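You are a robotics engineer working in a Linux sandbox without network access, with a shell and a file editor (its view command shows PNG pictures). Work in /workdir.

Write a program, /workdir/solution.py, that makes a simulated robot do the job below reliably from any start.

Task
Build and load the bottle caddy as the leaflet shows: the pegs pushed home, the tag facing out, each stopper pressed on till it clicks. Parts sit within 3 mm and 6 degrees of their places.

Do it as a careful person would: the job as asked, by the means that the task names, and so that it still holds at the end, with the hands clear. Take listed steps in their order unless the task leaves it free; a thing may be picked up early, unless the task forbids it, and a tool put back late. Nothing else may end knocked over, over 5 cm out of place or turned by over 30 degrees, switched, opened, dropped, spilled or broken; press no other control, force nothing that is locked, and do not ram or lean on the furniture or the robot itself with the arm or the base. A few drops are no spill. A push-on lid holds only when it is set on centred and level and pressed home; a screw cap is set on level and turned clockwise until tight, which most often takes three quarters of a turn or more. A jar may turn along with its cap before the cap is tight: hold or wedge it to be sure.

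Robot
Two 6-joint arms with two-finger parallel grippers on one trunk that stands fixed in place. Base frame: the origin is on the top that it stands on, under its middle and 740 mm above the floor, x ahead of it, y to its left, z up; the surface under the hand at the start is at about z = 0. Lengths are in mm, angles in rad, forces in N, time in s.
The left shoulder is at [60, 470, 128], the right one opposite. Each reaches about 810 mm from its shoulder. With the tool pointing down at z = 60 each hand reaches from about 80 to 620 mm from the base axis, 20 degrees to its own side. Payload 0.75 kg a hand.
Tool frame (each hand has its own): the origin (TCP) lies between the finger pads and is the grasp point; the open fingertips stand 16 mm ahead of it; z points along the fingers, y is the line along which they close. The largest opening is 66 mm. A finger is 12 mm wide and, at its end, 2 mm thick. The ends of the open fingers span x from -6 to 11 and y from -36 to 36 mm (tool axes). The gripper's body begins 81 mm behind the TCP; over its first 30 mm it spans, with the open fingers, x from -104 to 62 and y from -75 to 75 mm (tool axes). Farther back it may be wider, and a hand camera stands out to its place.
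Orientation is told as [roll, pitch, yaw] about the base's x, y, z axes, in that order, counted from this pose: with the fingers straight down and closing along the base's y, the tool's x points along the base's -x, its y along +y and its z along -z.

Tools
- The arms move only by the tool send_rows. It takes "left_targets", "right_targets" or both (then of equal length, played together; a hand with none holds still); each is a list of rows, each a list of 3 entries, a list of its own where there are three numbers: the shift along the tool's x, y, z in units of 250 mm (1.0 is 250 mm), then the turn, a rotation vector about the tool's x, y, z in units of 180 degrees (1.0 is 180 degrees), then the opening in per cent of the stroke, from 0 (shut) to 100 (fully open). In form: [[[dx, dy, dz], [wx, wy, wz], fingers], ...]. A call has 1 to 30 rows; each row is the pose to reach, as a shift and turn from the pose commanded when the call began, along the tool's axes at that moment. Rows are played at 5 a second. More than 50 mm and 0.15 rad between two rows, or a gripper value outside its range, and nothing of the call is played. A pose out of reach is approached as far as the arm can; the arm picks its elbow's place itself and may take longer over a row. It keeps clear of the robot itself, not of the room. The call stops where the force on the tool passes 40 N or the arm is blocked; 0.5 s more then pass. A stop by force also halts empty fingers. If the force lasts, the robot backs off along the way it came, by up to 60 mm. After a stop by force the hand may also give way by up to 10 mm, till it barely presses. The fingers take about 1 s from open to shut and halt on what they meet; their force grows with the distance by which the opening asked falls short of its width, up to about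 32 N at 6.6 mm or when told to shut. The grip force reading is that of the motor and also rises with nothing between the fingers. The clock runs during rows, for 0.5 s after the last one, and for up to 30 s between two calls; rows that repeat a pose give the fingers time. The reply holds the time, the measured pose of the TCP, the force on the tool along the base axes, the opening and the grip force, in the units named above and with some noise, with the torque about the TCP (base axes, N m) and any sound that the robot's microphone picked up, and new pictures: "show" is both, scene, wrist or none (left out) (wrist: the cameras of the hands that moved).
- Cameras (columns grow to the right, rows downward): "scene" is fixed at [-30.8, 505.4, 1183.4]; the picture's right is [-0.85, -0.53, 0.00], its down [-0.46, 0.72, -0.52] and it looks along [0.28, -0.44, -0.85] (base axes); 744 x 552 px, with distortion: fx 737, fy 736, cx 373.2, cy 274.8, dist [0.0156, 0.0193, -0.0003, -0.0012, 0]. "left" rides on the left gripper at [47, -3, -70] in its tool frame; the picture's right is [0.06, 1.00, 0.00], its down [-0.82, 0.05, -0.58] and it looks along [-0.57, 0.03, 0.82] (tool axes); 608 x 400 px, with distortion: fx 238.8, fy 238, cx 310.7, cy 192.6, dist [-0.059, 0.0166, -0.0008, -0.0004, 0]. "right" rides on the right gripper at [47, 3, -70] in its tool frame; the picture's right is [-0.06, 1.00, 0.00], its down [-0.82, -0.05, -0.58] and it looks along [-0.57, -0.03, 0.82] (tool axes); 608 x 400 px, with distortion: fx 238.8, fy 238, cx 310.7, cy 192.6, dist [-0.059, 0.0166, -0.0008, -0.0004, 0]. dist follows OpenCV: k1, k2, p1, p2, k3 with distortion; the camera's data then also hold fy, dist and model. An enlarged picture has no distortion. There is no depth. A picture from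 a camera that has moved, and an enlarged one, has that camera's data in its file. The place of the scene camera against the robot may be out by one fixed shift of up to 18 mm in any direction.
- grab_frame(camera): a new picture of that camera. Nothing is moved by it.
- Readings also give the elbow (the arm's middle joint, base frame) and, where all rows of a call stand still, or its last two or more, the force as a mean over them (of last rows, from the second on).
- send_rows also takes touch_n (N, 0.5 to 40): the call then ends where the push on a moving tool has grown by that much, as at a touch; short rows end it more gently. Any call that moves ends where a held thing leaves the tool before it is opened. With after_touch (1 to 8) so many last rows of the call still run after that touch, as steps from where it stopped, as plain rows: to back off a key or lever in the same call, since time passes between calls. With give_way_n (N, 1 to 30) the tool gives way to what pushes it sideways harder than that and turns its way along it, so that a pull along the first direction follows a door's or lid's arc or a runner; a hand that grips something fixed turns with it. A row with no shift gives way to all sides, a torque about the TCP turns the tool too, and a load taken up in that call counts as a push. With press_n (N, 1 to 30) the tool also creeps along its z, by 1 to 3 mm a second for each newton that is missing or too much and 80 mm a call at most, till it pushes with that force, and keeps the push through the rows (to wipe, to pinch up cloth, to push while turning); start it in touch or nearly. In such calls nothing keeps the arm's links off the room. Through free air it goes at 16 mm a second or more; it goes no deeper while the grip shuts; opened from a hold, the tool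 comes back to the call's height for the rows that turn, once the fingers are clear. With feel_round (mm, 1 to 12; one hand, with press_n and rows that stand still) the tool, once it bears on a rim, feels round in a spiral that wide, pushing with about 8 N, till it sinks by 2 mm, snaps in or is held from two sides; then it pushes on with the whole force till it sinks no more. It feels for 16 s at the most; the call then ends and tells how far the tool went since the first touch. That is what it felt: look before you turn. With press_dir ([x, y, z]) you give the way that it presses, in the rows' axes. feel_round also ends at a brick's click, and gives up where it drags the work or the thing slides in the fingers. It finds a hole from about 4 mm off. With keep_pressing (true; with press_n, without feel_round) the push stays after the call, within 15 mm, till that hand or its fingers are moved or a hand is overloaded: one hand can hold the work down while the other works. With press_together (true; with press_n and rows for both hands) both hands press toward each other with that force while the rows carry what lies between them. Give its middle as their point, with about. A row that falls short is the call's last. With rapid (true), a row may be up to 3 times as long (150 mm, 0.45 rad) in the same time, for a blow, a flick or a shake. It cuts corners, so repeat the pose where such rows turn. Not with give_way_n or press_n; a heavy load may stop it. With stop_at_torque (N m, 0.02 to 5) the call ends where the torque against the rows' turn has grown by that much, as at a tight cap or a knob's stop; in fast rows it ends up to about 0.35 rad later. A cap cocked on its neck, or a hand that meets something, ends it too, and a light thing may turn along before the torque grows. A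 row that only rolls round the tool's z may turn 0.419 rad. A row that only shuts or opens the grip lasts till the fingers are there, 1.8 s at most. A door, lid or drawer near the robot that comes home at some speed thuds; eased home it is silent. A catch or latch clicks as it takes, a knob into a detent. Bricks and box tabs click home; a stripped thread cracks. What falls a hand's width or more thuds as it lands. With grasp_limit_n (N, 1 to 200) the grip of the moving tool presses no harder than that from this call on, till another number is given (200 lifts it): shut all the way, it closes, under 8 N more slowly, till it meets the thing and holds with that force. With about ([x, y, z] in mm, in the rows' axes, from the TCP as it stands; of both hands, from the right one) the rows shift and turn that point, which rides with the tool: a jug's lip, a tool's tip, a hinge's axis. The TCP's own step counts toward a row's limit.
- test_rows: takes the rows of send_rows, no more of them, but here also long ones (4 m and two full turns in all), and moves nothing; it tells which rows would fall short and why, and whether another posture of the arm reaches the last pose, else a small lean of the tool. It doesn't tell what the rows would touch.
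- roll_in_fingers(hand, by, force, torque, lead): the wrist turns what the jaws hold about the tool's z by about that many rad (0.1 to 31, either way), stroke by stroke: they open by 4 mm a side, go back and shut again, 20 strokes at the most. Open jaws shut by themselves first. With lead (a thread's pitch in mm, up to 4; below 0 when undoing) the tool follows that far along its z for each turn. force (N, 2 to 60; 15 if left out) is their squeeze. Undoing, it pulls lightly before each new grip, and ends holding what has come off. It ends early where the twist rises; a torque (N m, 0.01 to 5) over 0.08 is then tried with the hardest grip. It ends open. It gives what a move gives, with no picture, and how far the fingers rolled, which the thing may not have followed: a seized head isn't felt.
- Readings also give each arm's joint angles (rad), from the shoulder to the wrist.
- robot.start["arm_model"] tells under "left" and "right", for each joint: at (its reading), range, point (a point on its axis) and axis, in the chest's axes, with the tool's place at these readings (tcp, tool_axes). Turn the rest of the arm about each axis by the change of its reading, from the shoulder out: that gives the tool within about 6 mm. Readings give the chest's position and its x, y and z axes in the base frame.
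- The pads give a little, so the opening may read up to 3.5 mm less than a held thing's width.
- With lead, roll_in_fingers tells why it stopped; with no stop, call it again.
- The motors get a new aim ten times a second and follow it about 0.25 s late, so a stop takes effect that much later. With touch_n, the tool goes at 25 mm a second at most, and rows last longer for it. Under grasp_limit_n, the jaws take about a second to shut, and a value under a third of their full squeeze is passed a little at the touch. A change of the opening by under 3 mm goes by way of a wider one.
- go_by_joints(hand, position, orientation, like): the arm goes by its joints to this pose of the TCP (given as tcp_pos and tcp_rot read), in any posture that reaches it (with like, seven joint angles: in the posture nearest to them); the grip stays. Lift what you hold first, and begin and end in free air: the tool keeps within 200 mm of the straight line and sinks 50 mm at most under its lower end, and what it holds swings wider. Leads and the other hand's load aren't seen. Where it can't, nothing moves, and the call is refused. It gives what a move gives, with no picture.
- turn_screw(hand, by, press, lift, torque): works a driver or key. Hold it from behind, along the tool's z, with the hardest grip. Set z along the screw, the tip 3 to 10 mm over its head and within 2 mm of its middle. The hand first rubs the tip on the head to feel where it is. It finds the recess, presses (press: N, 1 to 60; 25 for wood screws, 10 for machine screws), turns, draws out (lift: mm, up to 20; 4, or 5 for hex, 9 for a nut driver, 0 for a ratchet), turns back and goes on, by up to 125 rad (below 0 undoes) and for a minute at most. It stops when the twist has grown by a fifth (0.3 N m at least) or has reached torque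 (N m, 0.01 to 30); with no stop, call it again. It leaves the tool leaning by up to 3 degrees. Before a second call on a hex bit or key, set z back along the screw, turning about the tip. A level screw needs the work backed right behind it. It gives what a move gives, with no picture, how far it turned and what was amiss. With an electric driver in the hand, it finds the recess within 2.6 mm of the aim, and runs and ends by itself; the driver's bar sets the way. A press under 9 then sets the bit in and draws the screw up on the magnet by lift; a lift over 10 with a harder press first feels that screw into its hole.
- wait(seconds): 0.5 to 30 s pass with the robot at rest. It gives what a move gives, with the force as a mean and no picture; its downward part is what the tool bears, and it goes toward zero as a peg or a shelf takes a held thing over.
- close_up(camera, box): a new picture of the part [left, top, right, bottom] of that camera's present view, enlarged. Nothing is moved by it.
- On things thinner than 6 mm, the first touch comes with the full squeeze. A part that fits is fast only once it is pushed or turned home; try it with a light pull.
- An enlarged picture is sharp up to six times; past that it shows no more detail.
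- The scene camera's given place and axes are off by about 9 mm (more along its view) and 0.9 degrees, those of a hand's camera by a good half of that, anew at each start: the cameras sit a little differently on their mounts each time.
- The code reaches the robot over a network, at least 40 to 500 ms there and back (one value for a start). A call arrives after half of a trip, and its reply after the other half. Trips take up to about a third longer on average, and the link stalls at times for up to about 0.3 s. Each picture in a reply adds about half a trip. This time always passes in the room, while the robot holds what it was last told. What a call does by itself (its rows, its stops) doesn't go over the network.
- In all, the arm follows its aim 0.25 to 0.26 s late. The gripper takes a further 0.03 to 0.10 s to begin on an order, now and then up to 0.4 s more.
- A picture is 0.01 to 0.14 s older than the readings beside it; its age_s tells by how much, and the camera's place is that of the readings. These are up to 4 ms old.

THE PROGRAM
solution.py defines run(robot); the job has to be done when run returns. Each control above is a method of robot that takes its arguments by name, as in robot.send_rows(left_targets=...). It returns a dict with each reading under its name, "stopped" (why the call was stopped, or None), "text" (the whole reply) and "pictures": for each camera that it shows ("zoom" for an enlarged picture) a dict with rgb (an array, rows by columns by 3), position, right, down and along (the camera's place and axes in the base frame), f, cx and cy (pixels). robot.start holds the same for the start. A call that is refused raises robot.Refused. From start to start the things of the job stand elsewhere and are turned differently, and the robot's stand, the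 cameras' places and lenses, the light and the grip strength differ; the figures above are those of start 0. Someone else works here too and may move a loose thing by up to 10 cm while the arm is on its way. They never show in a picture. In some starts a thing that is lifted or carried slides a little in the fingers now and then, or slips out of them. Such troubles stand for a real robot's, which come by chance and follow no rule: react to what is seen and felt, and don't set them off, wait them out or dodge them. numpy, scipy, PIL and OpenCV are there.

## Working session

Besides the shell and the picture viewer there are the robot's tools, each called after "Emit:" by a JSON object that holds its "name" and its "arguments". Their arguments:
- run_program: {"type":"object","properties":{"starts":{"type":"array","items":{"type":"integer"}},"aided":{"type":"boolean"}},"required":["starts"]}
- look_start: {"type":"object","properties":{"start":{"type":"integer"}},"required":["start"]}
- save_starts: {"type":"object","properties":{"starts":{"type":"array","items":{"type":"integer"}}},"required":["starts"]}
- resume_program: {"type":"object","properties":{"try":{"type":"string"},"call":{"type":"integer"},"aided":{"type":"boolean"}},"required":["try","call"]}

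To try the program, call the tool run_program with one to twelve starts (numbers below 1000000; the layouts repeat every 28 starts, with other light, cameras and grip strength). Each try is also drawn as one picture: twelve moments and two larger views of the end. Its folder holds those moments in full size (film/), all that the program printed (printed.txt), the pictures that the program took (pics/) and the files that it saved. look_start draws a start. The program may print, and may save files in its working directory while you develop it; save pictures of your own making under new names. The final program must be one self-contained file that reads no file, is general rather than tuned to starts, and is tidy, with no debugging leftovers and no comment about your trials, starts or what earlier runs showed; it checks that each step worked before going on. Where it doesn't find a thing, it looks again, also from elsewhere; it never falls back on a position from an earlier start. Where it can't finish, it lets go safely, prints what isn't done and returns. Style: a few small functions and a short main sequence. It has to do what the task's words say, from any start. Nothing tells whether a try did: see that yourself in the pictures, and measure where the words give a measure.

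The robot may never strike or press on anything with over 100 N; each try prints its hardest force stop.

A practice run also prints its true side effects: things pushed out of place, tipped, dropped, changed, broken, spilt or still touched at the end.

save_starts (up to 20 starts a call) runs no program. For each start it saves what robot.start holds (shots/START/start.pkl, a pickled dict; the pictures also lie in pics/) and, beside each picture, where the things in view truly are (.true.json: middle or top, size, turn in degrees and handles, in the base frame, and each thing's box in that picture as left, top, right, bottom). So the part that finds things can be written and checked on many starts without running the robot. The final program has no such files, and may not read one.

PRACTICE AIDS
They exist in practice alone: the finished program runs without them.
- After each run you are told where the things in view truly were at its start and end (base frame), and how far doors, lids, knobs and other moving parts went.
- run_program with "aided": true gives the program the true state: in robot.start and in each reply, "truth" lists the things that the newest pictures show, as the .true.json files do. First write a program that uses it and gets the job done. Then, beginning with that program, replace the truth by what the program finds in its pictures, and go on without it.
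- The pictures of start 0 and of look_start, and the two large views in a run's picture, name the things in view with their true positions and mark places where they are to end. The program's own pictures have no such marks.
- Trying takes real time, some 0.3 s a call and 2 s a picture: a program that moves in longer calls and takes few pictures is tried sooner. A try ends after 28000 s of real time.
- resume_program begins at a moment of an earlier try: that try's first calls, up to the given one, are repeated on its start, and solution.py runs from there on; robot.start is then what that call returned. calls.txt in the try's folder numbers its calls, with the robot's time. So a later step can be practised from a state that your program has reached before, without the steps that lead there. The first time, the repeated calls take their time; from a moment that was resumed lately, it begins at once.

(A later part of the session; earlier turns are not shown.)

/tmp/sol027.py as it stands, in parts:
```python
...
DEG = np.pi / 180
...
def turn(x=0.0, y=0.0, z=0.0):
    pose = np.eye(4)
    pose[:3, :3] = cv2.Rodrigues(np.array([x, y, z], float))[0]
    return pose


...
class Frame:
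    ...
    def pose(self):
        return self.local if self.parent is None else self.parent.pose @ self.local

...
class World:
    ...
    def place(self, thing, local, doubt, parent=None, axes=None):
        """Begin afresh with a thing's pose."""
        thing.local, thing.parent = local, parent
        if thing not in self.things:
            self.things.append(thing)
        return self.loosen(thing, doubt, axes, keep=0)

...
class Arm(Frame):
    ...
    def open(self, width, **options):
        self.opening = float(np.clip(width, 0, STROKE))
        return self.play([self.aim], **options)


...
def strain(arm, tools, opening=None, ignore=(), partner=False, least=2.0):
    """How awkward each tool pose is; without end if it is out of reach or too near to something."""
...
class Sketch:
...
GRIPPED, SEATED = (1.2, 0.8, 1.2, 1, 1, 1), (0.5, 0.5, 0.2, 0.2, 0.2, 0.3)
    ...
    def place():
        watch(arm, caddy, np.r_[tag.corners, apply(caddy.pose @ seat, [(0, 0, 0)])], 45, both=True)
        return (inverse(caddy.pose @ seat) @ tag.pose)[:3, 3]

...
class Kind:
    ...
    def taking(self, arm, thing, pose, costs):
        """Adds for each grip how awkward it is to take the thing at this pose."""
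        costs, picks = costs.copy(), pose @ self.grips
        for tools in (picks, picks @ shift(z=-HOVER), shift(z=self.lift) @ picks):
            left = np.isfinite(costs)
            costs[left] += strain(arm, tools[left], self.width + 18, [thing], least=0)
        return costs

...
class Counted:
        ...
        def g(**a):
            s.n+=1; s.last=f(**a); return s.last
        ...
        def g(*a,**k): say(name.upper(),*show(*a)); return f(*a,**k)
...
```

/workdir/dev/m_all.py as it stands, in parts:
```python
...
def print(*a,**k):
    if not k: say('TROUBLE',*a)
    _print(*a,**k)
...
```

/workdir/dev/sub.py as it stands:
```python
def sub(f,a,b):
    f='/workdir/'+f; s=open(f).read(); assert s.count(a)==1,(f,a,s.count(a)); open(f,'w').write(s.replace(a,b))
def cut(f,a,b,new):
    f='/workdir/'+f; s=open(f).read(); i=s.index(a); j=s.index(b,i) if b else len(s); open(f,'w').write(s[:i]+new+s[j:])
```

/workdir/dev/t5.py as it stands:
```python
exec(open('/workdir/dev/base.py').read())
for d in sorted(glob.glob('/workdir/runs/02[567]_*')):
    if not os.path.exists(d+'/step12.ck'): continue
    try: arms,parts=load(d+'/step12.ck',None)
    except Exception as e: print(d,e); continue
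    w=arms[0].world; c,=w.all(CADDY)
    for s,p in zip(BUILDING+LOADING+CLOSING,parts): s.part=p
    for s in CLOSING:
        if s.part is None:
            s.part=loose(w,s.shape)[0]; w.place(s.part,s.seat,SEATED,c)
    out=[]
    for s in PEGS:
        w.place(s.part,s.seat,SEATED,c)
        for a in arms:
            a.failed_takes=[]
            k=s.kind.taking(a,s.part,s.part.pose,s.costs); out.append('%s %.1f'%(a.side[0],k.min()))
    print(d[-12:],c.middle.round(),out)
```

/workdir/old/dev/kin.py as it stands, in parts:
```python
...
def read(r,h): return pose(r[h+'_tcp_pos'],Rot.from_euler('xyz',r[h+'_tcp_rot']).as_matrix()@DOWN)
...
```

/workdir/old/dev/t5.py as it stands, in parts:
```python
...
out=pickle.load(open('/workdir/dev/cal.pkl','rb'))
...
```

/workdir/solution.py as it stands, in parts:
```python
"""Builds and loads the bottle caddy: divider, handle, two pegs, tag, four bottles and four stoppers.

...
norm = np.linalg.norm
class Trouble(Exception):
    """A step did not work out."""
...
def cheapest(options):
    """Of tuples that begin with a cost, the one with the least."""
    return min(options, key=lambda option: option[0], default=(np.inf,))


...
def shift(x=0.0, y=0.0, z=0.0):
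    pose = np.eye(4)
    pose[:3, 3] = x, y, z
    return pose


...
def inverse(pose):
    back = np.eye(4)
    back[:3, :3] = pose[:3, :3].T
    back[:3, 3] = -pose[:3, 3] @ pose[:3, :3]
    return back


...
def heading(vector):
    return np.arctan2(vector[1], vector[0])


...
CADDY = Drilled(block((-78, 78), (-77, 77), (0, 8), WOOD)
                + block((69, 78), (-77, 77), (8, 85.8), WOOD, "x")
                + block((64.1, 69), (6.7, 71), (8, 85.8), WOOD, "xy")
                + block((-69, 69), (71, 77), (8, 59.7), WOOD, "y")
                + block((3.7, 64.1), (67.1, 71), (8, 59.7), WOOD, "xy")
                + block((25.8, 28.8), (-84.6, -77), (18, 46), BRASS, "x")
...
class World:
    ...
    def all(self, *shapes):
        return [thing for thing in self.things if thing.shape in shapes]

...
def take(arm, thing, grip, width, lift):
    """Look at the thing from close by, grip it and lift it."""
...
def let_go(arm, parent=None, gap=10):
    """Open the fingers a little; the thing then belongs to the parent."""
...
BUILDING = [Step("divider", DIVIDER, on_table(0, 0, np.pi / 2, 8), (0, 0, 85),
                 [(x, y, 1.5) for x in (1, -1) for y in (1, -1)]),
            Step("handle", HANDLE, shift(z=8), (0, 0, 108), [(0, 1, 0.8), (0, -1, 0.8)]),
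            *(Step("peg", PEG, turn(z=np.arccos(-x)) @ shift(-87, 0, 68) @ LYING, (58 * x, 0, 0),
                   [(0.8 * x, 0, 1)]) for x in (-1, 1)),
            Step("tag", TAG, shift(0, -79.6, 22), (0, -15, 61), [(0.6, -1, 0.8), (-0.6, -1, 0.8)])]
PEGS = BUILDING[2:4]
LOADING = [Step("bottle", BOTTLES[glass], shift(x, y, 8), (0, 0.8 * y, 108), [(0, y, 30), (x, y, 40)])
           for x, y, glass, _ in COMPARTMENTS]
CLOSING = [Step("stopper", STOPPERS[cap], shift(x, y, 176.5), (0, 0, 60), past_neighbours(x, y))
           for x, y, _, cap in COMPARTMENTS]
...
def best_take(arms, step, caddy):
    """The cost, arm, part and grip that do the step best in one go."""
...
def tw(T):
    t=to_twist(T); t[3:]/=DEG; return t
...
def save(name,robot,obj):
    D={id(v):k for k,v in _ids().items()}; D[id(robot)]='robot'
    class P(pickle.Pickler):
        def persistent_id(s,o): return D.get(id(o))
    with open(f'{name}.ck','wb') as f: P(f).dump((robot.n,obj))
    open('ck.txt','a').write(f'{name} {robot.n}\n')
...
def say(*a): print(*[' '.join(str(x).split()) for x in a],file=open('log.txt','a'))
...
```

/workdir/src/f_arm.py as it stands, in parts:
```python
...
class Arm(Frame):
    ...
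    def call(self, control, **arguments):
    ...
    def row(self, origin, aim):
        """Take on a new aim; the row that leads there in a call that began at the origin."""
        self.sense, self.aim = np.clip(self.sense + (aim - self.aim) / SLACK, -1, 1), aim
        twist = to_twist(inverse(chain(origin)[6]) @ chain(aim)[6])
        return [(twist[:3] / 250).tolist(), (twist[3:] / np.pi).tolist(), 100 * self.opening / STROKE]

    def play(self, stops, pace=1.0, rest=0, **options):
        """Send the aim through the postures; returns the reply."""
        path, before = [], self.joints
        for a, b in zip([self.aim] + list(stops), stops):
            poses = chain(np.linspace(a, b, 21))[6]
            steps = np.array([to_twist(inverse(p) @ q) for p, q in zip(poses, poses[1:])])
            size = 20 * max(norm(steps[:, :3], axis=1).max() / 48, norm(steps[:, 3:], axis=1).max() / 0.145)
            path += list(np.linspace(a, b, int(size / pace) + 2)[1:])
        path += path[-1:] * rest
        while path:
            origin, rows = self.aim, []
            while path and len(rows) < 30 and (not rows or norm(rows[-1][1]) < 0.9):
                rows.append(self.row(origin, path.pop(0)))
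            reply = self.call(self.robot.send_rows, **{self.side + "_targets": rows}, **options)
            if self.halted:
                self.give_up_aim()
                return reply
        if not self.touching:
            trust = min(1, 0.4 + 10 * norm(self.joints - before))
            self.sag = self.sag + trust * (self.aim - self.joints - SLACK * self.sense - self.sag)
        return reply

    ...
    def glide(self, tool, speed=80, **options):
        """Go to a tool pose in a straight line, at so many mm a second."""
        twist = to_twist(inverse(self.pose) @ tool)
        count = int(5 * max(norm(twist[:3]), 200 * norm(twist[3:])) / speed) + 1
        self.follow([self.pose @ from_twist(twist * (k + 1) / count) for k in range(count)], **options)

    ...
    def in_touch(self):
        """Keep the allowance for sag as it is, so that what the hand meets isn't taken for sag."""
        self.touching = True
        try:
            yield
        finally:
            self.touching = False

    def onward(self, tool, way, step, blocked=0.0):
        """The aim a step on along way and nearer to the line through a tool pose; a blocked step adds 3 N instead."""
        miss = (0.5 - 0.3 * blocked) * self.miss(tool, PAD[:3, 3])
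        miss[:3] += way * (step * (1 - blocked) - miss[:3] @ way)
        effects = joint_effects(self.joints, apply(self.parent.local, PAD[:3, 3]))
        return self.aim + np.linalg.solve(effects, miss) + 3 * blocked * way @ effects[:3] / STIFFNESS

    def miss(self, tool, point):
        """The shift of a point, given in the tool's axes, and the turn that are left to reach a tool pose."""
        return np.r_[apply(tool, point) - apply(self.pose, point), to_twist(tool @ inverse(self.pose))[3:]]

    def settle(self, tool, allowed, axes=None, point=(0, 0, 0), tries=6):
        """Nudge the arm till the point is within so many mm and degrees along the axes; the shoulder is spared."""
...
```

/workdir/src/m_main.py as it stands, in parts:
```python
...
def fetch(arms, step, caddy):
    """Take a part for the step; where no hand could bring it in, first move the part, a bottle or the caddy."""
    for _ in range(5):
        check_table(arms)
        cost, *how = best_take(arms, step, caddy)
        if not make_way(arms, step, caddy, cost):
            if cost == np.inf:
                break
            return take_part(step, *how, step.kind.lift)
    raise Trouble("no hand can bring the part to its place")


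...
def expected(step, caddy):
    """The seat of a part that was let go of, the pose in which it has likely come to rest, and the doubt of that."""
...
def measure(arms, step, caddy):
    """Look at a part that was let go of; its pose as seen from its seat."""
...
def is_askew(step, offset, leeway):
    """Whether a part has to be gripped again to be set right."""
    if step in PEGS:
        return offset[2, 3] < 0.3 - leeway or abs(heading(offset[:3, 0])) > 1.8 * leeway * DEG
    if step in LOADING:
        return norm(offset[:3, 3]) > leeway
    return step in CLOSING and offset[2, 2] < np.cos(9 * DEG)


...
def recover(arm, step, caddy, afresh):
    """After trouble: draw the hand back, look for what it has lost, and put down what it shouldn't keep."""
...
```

```bash
cd /workdir && awk '/== 2 peg/{p=1} p' runs/027_start232/log.txt | grep -n "" | sed -n '/RESULT/,$p' | cut -c1-150 | head -30; echo; awk '/== 2 peg/{p=1} /== 3/{p=0} p' runs/027_start225/log.txt | sed -n '/RESULT/,$p' | grep -v " P \[" | cut -c1-150 | head -60
```

```text
88:RESULT peg [ 1.3 -0.1 -0.7 0.6 -3.4 -14.7] [] TRUE ng peg tilt 15 yaw -132.0 z [55.0, 80.0]
89:TROUBLE peg: the peg doesn't sit right
90:TROUBLE peg: no hand can grip the peg to set it right
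91:o52 c213 caddy 0.97 /540 s0.8 [-0.5 0.2 0.4 -0. -0. 0. ]  
92:o53 c215 caddy 0.98 /308 s0.6 [ 0.3 -0.2 0.4 -0. -0.1 -0. ]  
93:o53 c215 peg 0.93 /81 s1.7 [ 0.7 0. 0.3 0.1 -0.1 -14.2]  
94:RESULT peg [ 1.2 -0.2 -0.8 0.6 -3.5 -14.4] [] TRUE ng peg tilt 15 yaw -132.0 z [55.0, 80.0]
95:TROUBLE peg: the peg doesn't sit right
96:TROUBLE peg: no hand can grip the peg to set it right
97:o54 c221 caddy 0.89 /502 s0.6 [-0.5 0.1 0. -0. 0.1 0. ]  
98:o55 c223 caddy 0.99 /353 s0.5 [ 0.4 -0.5 0.2 -0.1 -0. -0.1]  
99:o55 c223 peg 0.97 /80 s1.5 [ -0.2 -0. -0.2 0. 0.2 -14.9]  
100:RESULT peg [ 1.2 0.1 -0.8 0.4 -3.4 -14.8] [] TRUE ng peg tilt 15 yaw -132.0 z [55.0, 80.0]
101:TROUBLE peg: the peg doesn't sit right
102:TROUBLE peg: no hand can grip the peg to set it right
103:o56 c229 caddy 0.97 /464 s1.0 [-0.1 0.2 -0.4 0. 0.1 0.2]  
104:o57 c231 caddy 0.97 /233 s0.7 [-0.1 -0.1 0.1 -0. -0.1 -0.1]  
105:o57 c231 peg 0.96 /81 s1.6 [ 0.4 0.1 0.3 0. 0.1 -14.7]  
106:RESULT peg [ 1.2 -0. -0.8 0.5 -3.4 -14.7] [] TRUE ng peg tilt 15 yaw -132.0 z [55.0, 80.0]
107:TROUBLE peg: the peg doesn't sit right
108:TROUBLE peg: no hand can grip the peg to set it right
109:TROUBLE Stopped, as too many attempts went wrong. Not done: peg, peg, tag, bottle, bottle, bottle, bottle, stopper, stopper, stopper, stopper.
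110:== end 234 cpu 61
111:FINAL cad:0 div:0 boa:0 tag:1 peg:0 peg:15 bot:0 bot:0 bot:0 bot:0 sto:0 sto:0 sto:0 sto:0 blo:0 sta:0

RESULT peg [ 1.2 -0.3 -0.7 -0.4 -3.5 -15.6] [] TRUE ng peg tilt 16 yaw 174.0 z [55.0, 80.0]
TROUBLE peg: the peg doesn't sit right
TAKE right peg [299. -18. 67.] c207
o46 c210 caddy 1.00 /117 s0.7 [ 0.5 -0.3 0. -0. -0.2 -0.1]  
o46 c210 peg 0.83 /82 s1.7 [ 0.5 0. 0.4 -0.6 -1.3 0.3]  
o47 c212 caddy 1.00 /102 s0.6 [ 0. 0.2 -0.1 0. 0. -0. ]  
o47 c212 peg 0.85 /82 s0.9 [-0. 0.1 -0. -0.4 -0.5 0.2]  
settle 0.4 in 0
c215 F [2. 1. 5.] 
o48 c218 caddy 0.99 /101 s0.5 [ 0.1 -1.1 0.3 -0.1 -0.1 -0.1]  
o48 c218 peg 0.83 /36 s0.4 [-0.1 -0.4 -0.1 -0.5 -0.1 -0.2]  rel [ 1.2 -0.7 -0.2 -1.1 -4.1 -15.7]
o49 c219 caddy 1.00 /149 s0.6 [ 0.4 0.5 0.2 -0. 0. 0. ]  
o49 c219 peg 0.88 /40 s1.6 [ 0.4 0.3 -0.4 -0.5 -0.4 -0.8]  rel [ 1.7 0.1 -0.1 -1.5 -4.4 -16.4]
o50 c220 caddy 0.99 /100 s0.3 [-0.1 -0.3 0.2 -0. -0. 0. ]  
o50 c220 peg 0.78 0.78 0.88 /32 s0.2 [ 0.2 -0.1 -0.1 -0.4 0.1 -0.2]  rel [ 1.9 0.2 -0. -1.6 -4.4 -16.4]
o51 c221 caddy 0.99 /118 s1.1 [ 0.3 0.1 -0.1 0. 0. -0. ]  
o51 c221 peg 0.82 /40 s0.6 [-0.2 -0.2 -0.1 0.2 -0.2 0.4]  rel [ 1.7 -0.1 -0.1 -1.5 -4.6 -16.1]
BRACED left 1.0
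KEYS {'left hand out of reach, approached as far as the arm can': "row 23 (row 23: the arm would meet the robot's body; short by 17.0 mm and 0.0 rad)"
c222 F [-1. -1. 5.]  EXTRA left hand out of reach, approached as far as the arm can: row 23 (row 23: the arm would meet the robot's body; short by 17.
o52 c223 caddy 0.91 /216 s1.1 [ 0.4 -1.2 0.2 -0. 0.1 0.2]  
settle 0.5 in 1
TROUBLE peg: the robot refused a move: row 1 steps farther than a row can; nothing moved
LET_GO peg tool y in caddy [-0. 1.] [ 1.9 -1. -0.3]
c230 F [3. 4. 1.] rel [ 2. -1.4 -0.7 -1.4 -4.6 -16.3]
o53 c236 caddy 0.88 /543 s1.1 [-0.8 0.2 -0.1 -0.1 0.1 0.1]  
o54 c239 caddy 0.99 /292 s0.8 [ 0.6 -0.1 0.4 -0.1 -0.2 -0.1]  
o54 c239 peg 0.94 /82 s1.7 [ 0.2 -0.3 0. -0.9 -0.1 -14.8]  
RESULT peg [ 1.2 -0.3 -0.5 -0.3 -3.5 -14.8] [] TRUE ng peg tilt 16 yaw 173.0 z [55.0, 80.0]
TROUBLE peg: the peg doesn't sit right
TAKE right peg [299. -18. 67.] c241
o55 c244 caddy 1.00 /118 s0.6 [ 0.2 0.1 -0.1 -0. -0.1 -0. ]  
o55 c244 peg 0.90 /82 s1.3 [ 0.1 0. 0.1 -0.3 -1.3 -0. ]  
o56 c246 caddy 1.00 /100 s0.6 [ 0.1 0.1 -0.2 -0. 0. -0. ]  
o56 c246 peg 0.88 /82 s0.7 [-0.1 0. -0. -0. -0.5 -0.2]  
settle 0.6 in 0
c249 F [1. 0. 5.] 
o57 c252 caddy 0.98 /84 s0.4 [-0.1 -1. -0.1 -0.1 0. -0.2]  
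o57 c252 peg 0.80 0.80 0.80 /40 s0.3 [-0.2 -0.3 0.1 0.1 -0.4 0.2]  rel [ 1. -1.1 -0.3 -0.5 -4.5 -14.8]
o58 c253 caddy 1.00 /131 s0.4 [ 0.1 0.3 0. -0. 0. 0. ]  
o58 c253 peg 0.88 /40 s1.2 [ 0.1 0.1 -0.5 -0.2 -0.4 0.1]  rel [ 1.6 -0.2 -0. -0.6 -4.6 -14.8]
o59 c254 caddy 0.98 /111 s0.4 [-0. -0.1 0.2 -0. -0.1 0. ]  
o59 c254 peg 0.89 /37 s0.3 [ 0.2 -0.1 -0.1 -0. -0.3 0.1]  rel [ 1.8 -0.2 -0. -0.6 -4.8 -14.8]
o60 c255 caddy 1.00 /105 s1.1 [ 0.4 -0.1 -0.1 -0. -0. -0.1]  
o60 c255 peg 0.88 /40 s0.2 [-0.1 0. 0. -0. 0. 0.1]  rel [ 1.7 -0.4 -0.1 -0.8 -4.8 -14.7]
BRACED left 1.0
c256 F [-1. -1. 5.]  EXTRA left hand out of reach, approached as far as the arm can: row 25 (row 25: the arm would meet the robot's body; short by 23.
o61 c257 caddy 0.91 /254 s1.0 [ 0.5 -0.7 0.1 0. 0.1 0.3]  
settle 0.6 in 2
LET_GO peg tool y in caddy [0. 1.] [0.2 1.6 0.3]
c270 F [4. 5. 2.] rel [ 0. 1.6 0.3 0.4 -0.2 -0.9]
o62 c278 caddy 0.97 /293 s1.5 [ 0.6 -4.5 0. -0.1 -0.1 -5.4]  
o62 c278 peg 0.91 /117 s2.5 [-0.2 -1.2 -0.8 -2.2 -0.1 -2.3]  
RESULT peg [ 1.2 -1.1 -0.7 -1.9 -3.6 -2.6] [] TRUE ng peg tilt 4 yaw 169.0 z [57.0, 78.0]
```

```bash
cd /workdir && python3 - <<'E'
import re
s=open('dev/t5.py').read()
s=s.replace("""        w.place(s.part,s.seat,SEATED,c)
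        for a in arms:
            a.failed_takes=[]
            k=s.kind.taking(a,s.part,s.part.pose,s.costs); out.append('%s %.1f'%(a.side[0],k.min()))""","""        for roll in (-15,15):
            w.place(s.part,s.seat@turn(z=roll*DEG),SEATED,c); best=[]
            for a in arms:
                a.failed_takes=[]
                k=s.kind.taking(a,s.part,s.part.pose,s.costs)+strain(a,c.pose@s.seat@s.kind.grips,45,[s.part],least=0); g=s.kind.grips[k.argmin()]
                best.append((k.min(),'%s %.1f (%d)'%(a.side[0],k.min(),np.degrees(np.arcsin(g[2,2])))))
            out.append(min(best)[1])""")
open('dev/t5.py','w').write(s)
E
python3 dev/t5.py
```

```text
025_start147 [254.   6.  43.] ['l 2.6 (29)', 'l 2.1 (29)', 'r 2.1 (29)', 'r 2.9 (29)']
025_start162 [229.  33.  43.] ['l 2.8 (29)', 'l 3.6 (29)', 'r 2.8 (29)', 'r 2.1 (29)']
025_start163 [228. -43.  43.] ['l 2.8 (29)', 'l 2.0 (29)', 'r 2.2 (29)', 'r 3.2 (29)']
025_start164 [177.  67.  43.] ['l 2.1 (29)', 'l 2.1 (29)', 'l inf (-20)', 'r 2.6 (29)']
025_start165 [375.  48.  43.] ['r 2.2 (29)', 'r 3.2 (38)', 'l 2.4 (29)', 'l 3.0 (29)']
025_start166 [301.  59.  43.] ['l 2.4 (29)', 'l 3.4 (29)', 'r 2.3 (29)', 'r 2.2 (29)']
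025_start170 [183.  62.  43.] ['l 2.3 (29)', 'l 3.7 (29)', 'r 2.9 (29)', 'r 2.6 (29)']
025_start171 [236.   7.  43.] ['l 2.1 (29)', 'l 2.7 (29)', 'r 3.1 (29)', 'r 2.9 (29)']
025_start172 [265.  71.  43.] ['r 2.1 (29)', 'r 2.6 (29)', 'l 3.4 (29)', 'l 2.5 (29)']
025_start173 [206.  38.  43.] ['l 2.1 (29)', 'l 2.7 (29)', 'r 2.8 (29)', 'r 3.0 (29)']
025_start174 [369.  66.  43.] ['r 2.8 (29)', 'r 2.3 (29)', 'l 2.1 (29)', 'l 2.3 (29)']
025_start176 [379.  63.  43.] ['l 4.5 (46)', 'l 2.1 (29)', 'r 2.4 (29)', 'r 2.7 (29)']
026_start196 [291.  17.  43.] ['r 3.0 (29)', 'r 2.8 (29)', 'l 2.0 (29)', 'l 2.2 (29)']
026_start198 [189.  55.  42.] ['l 2.3 (29)', 'l 3.8 (29)', 'r 2.9 (29)', 'r 2.5 (29)']
026_start199 [239.  10.  43.] ['l 2.0 (29)', 'l 2.7 (29)', 'r 3.2 (29)', 'r 2.9 (29)']
026_start203 [261.   1.  43.] ['l 2.3 (29)', 'l 2.0 (29)', 'r 2.3 (29)', 'r 3.2 (29)']
026_start206 [230.  49.  43.] ['l 2.4 (29)', 'l 2.1 (29)', 'r 2.1 (29)', 'r 2.7 (29)']
026_start209 [381.  73.  43.] ['l 2.2 (29)', 'l 3.2 (29)', 'r 2.3 (29)', 'r 2.3 (29)']
026_start215 [245.  -5.  43.] ['l 2.3 (29)', 'l 2.1 (29)', 'r 2.3 (29)', 'l inf (-20)']
026_start216 [366.   0.  43.] ['l 2.6 (29)', 'l 3.3 (29)', 'r 2.2 (29)', 'r 2.3 (29)']
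026_start217 [205.  59.  43.] ['r 2.4 (29)', 'r 2.5 (29)', 'l 2.1 (29)', 'l 2.0 (29)']
026_start220 [192.  53.  43.] ['l 2.2 (29)', 'l 2.2 (29)', 'r 3.0 (29)', 'r 2.7 (29)']
026_start222 [301.  66.  43.] ['l 2.4 (29)', 'l 3.4 (29)', 'r 2.3 (29)', 'r 2.1 (29)']
027_start225 [226.  -5.  43.] ['r 2.1 (29)', 'l inf (-20)', 'l 2.3 (29)', 'l 2.2 (29)']
027_start228 [289.  59.  43.] ['r 2.5 (29)', 'r 2.1 (29)', 'l 2.5 (29)', 'l 3.5 (29)']
027_start229 [207.  25.  43.] ['l 2.0 (29)', 'l 2.2 (29)', 'r 2.3 (29)', 'r 3.4 (29)']
027_start230 [378.  73.  43.] ['r 2.6 (29)', 'r 2.3 (29)', 'l 2.1 (29)', 'l 2.1 (29)']
027_start233 [389.  61.  43.] ['r 2.8 (29)', 'r 2.3 (29)', 'l 2.1 (29)', 'l 2.2 (29)']
027_start235 [288.  92.  43.] ['l 2.1 (29)', 'l 2.6 (29)', 'r 2.8 (29)', 'r 2.3 (29)']
027_start236 [249. -43.  43.] ['l 2.2 (29)', 'l 2.1 (29)', 'r 2.6 (29)', 'r 3.8 (29)']
027_start238 [389. -74.  43.] ['r 3.4 (29)', 'l inf (-20)', 'l 2.3 (29)', 'r 2.1 (29)']
027_start239 [313.  29.  43.] ['l inf (-20)', 'l 2.3 (29)', 'r 2.1 (29)', 'r 2.7 (29)']
027_start240 [284. 120.  43.] ['l 2.1 (29)', 'l 2.1 (29)', 'r 2.4 (29)', 'r 2.7 (29)']
027_start241 [162.   2.  43.] ['r 2.5 (29)', 'r 3.4 (29)', 'l 2.1 (29)', 'l 2.7 (29)']
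```

```bash
cd /workdir
python3 - <<'E'
exec(open('/workdir/dev/sub.py').read())
sub('src/m_main.py',"""        cost, *how = best_take(arms, step, caddy)
        step.askew = False
        if cost == np.inf:
            raise Trouble(f"no hand can grip the {step.part.name} to set it right")
""","""        cost, *how = best_take(arms, step, caddy)
        if cost == np.inf:
            raise Trouble(f"no hand can grip the {step.part.name} to set it right")
        step.askew = False
""")
sub('src/m_main.py',"return offset[2, 3] < 0.3 - leeway or abs(heading(offset[:3, 0])) > 1.8 * leeway * DEG","return offset[2, 3] < 0.3 - leeway")
sub('src/f_arm.py',"""        miss[:3] += way * (step * (1 - blocked) - miss[:3] @ way)
""","""        miss[:3] += way * (step * (1 - blocked) - miss[:3] @ way)
        miss[3:] = np.clip(miss[3:], -0.05, 0.05)
""")
E
cat > dev/m_peg2.py <<'E'
_retire=retire
def state(r,c):
    T={}
    for cam in ('left','right'): T.update({(t['name'],*t['centre']):t for t in r.grab_frame(camera=cam)['truth']})
    T=list(T.values()); out=[]; C=[t for t in T if t['name']=='bottle caddy']; y0=C[0]['yaw'] if C else 0
    for st in PEGS:
        out+=['%d/%d'%(t['tilt'],(t['yaw']-y0+90)%180-90) for t in T if t['name'][-3:]=='peg' and norm(st.part.middle-t['centre'])<40] or ['?']
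    return ' '.join(out)+' | %s %s | '%(C[0]['centre'][:2] if C else '',y0)+' '.join('%d,%d'%tuple(t['centre'][:2]) for t in sorted(T,key=lambda t:t['name']) if 'small' in t['name'])
def cycle(arms,st,c,mode,force,down,ramp):
    w=arms[0].world; r=arms[0].robot; peg=st.part
    D=measure(sorted(arms,key=lambda a:-norm(a.shoulder[:3,3]-peg.middle)),st,c)
    say('STATE',state(r,c))
    if mode=='square': w.place(peg,expected(st,c)[1],SEATED,c)
    opts=[]
    for a in arms:
        k=st.kind.taking(a,peg,peg.pose,np.where(np.isfinite(st.costs),st.kind.costs,np.inf))+strain(a,c.pose@st.seat@st.kind.grips,45,[peg],least=0); opts.append((k.min(),a,st.kind.grips[k.argmin()]))
    cost,arm,grip=cheapest(opts)
    if cost==np.inf: raise Trouble('no grip')
    w.seat=st.seat
    arm.open(arm.opening,grasp_limit_n=force)
    take(arm,peg,grip,19.7,0)
    w0=arm.width
    goal=c.pose@expected_rest(st)@inverse(peg.local)
    with arm.in_touch():
        if mode!='square':
            arm.glide(goal,15)
            arm.settle(goal,(2,0.7,2,1.2,3,1),peg.pose,peg.local[:3,3],3)
        if down: arm.glide(shift(z=-down)@arm.pose,8)
        w1=arm.width
        if ramp:
            rows=[]
            for arm.opening in np.arange(w1-2,w1+5,0.4): rows.append(arm.row(arm.aim,arm.aim))
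            t0=arm.reply['time_s']; arm.call(r.send_rows,**{arm.side+'_targets':rows}); say('RAMP %.1f s'%(arm.reply['time_s']-t0),arm.width)
    say('CYCLE',PEGS.index(st),mode,force,down,ramp,'from %.0f'%tw(D)[5],'w',w0,w1,'rel',tw(inverse(c.pose@st.seat)@peg.pose).round(1))
    let_go(arm,c,gap=26)
    arm.glide(arm.pose@shift(z=-40),50)
def expected_rest(st): return st.seat@shift(1.2)@turn(y=-3.5*DEG)
def retire(arms):
    w=arms[0].world; r=arms[0].robot
    if all(s.part and s.part.parent and s.part.parent.shape is CADDY for s in CLOSING):
        c,=w.all(CADDY); R=np.random.default_rng(r.n)
        save('step13',r,(arms,[s.part for s in BUILDING+LOADING+CLOSING])); say('== 13 pegs',r.n)
        for k in range(12):
            try: cycle(arms,PEGS[k%2],c,'square' if R.random()<0.3 else 'turn',int(R.choice([4,200])),int(R.choice([0,3])),int(R.choice([0,1])))
            except Trouble as e:
                print('final',e)
                for a in arms:
                    with suppress(Trouble): recover(a,PEGS[k%2],c,False)
        with suppress(Trouble): measure(arms,PEGS[1],c); say('STATE',state(r,c))
    _retire(arms)
E
./build.sh dev/m_common.py dev/m_all.py dev/m_peg2.py; grep -n "def cheapest" -A4 src/*.py; grep -n "def heading" src/*.py; grep -c "heading(" solution.py
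```

```text
src/a_geometry.py:34:def cheapest(options):
src/a_geometry.py-35-    """Of tuples that begin with a cost, the one with the least."""
src/a_geometry.py-36-    return min(options, key=lambda option: option[0], default=(np.inf,))
src/a_geometry.py-37-
src/a_geometry.py-38-
src/a_geometry.py:82:def heading(vector):
3
```

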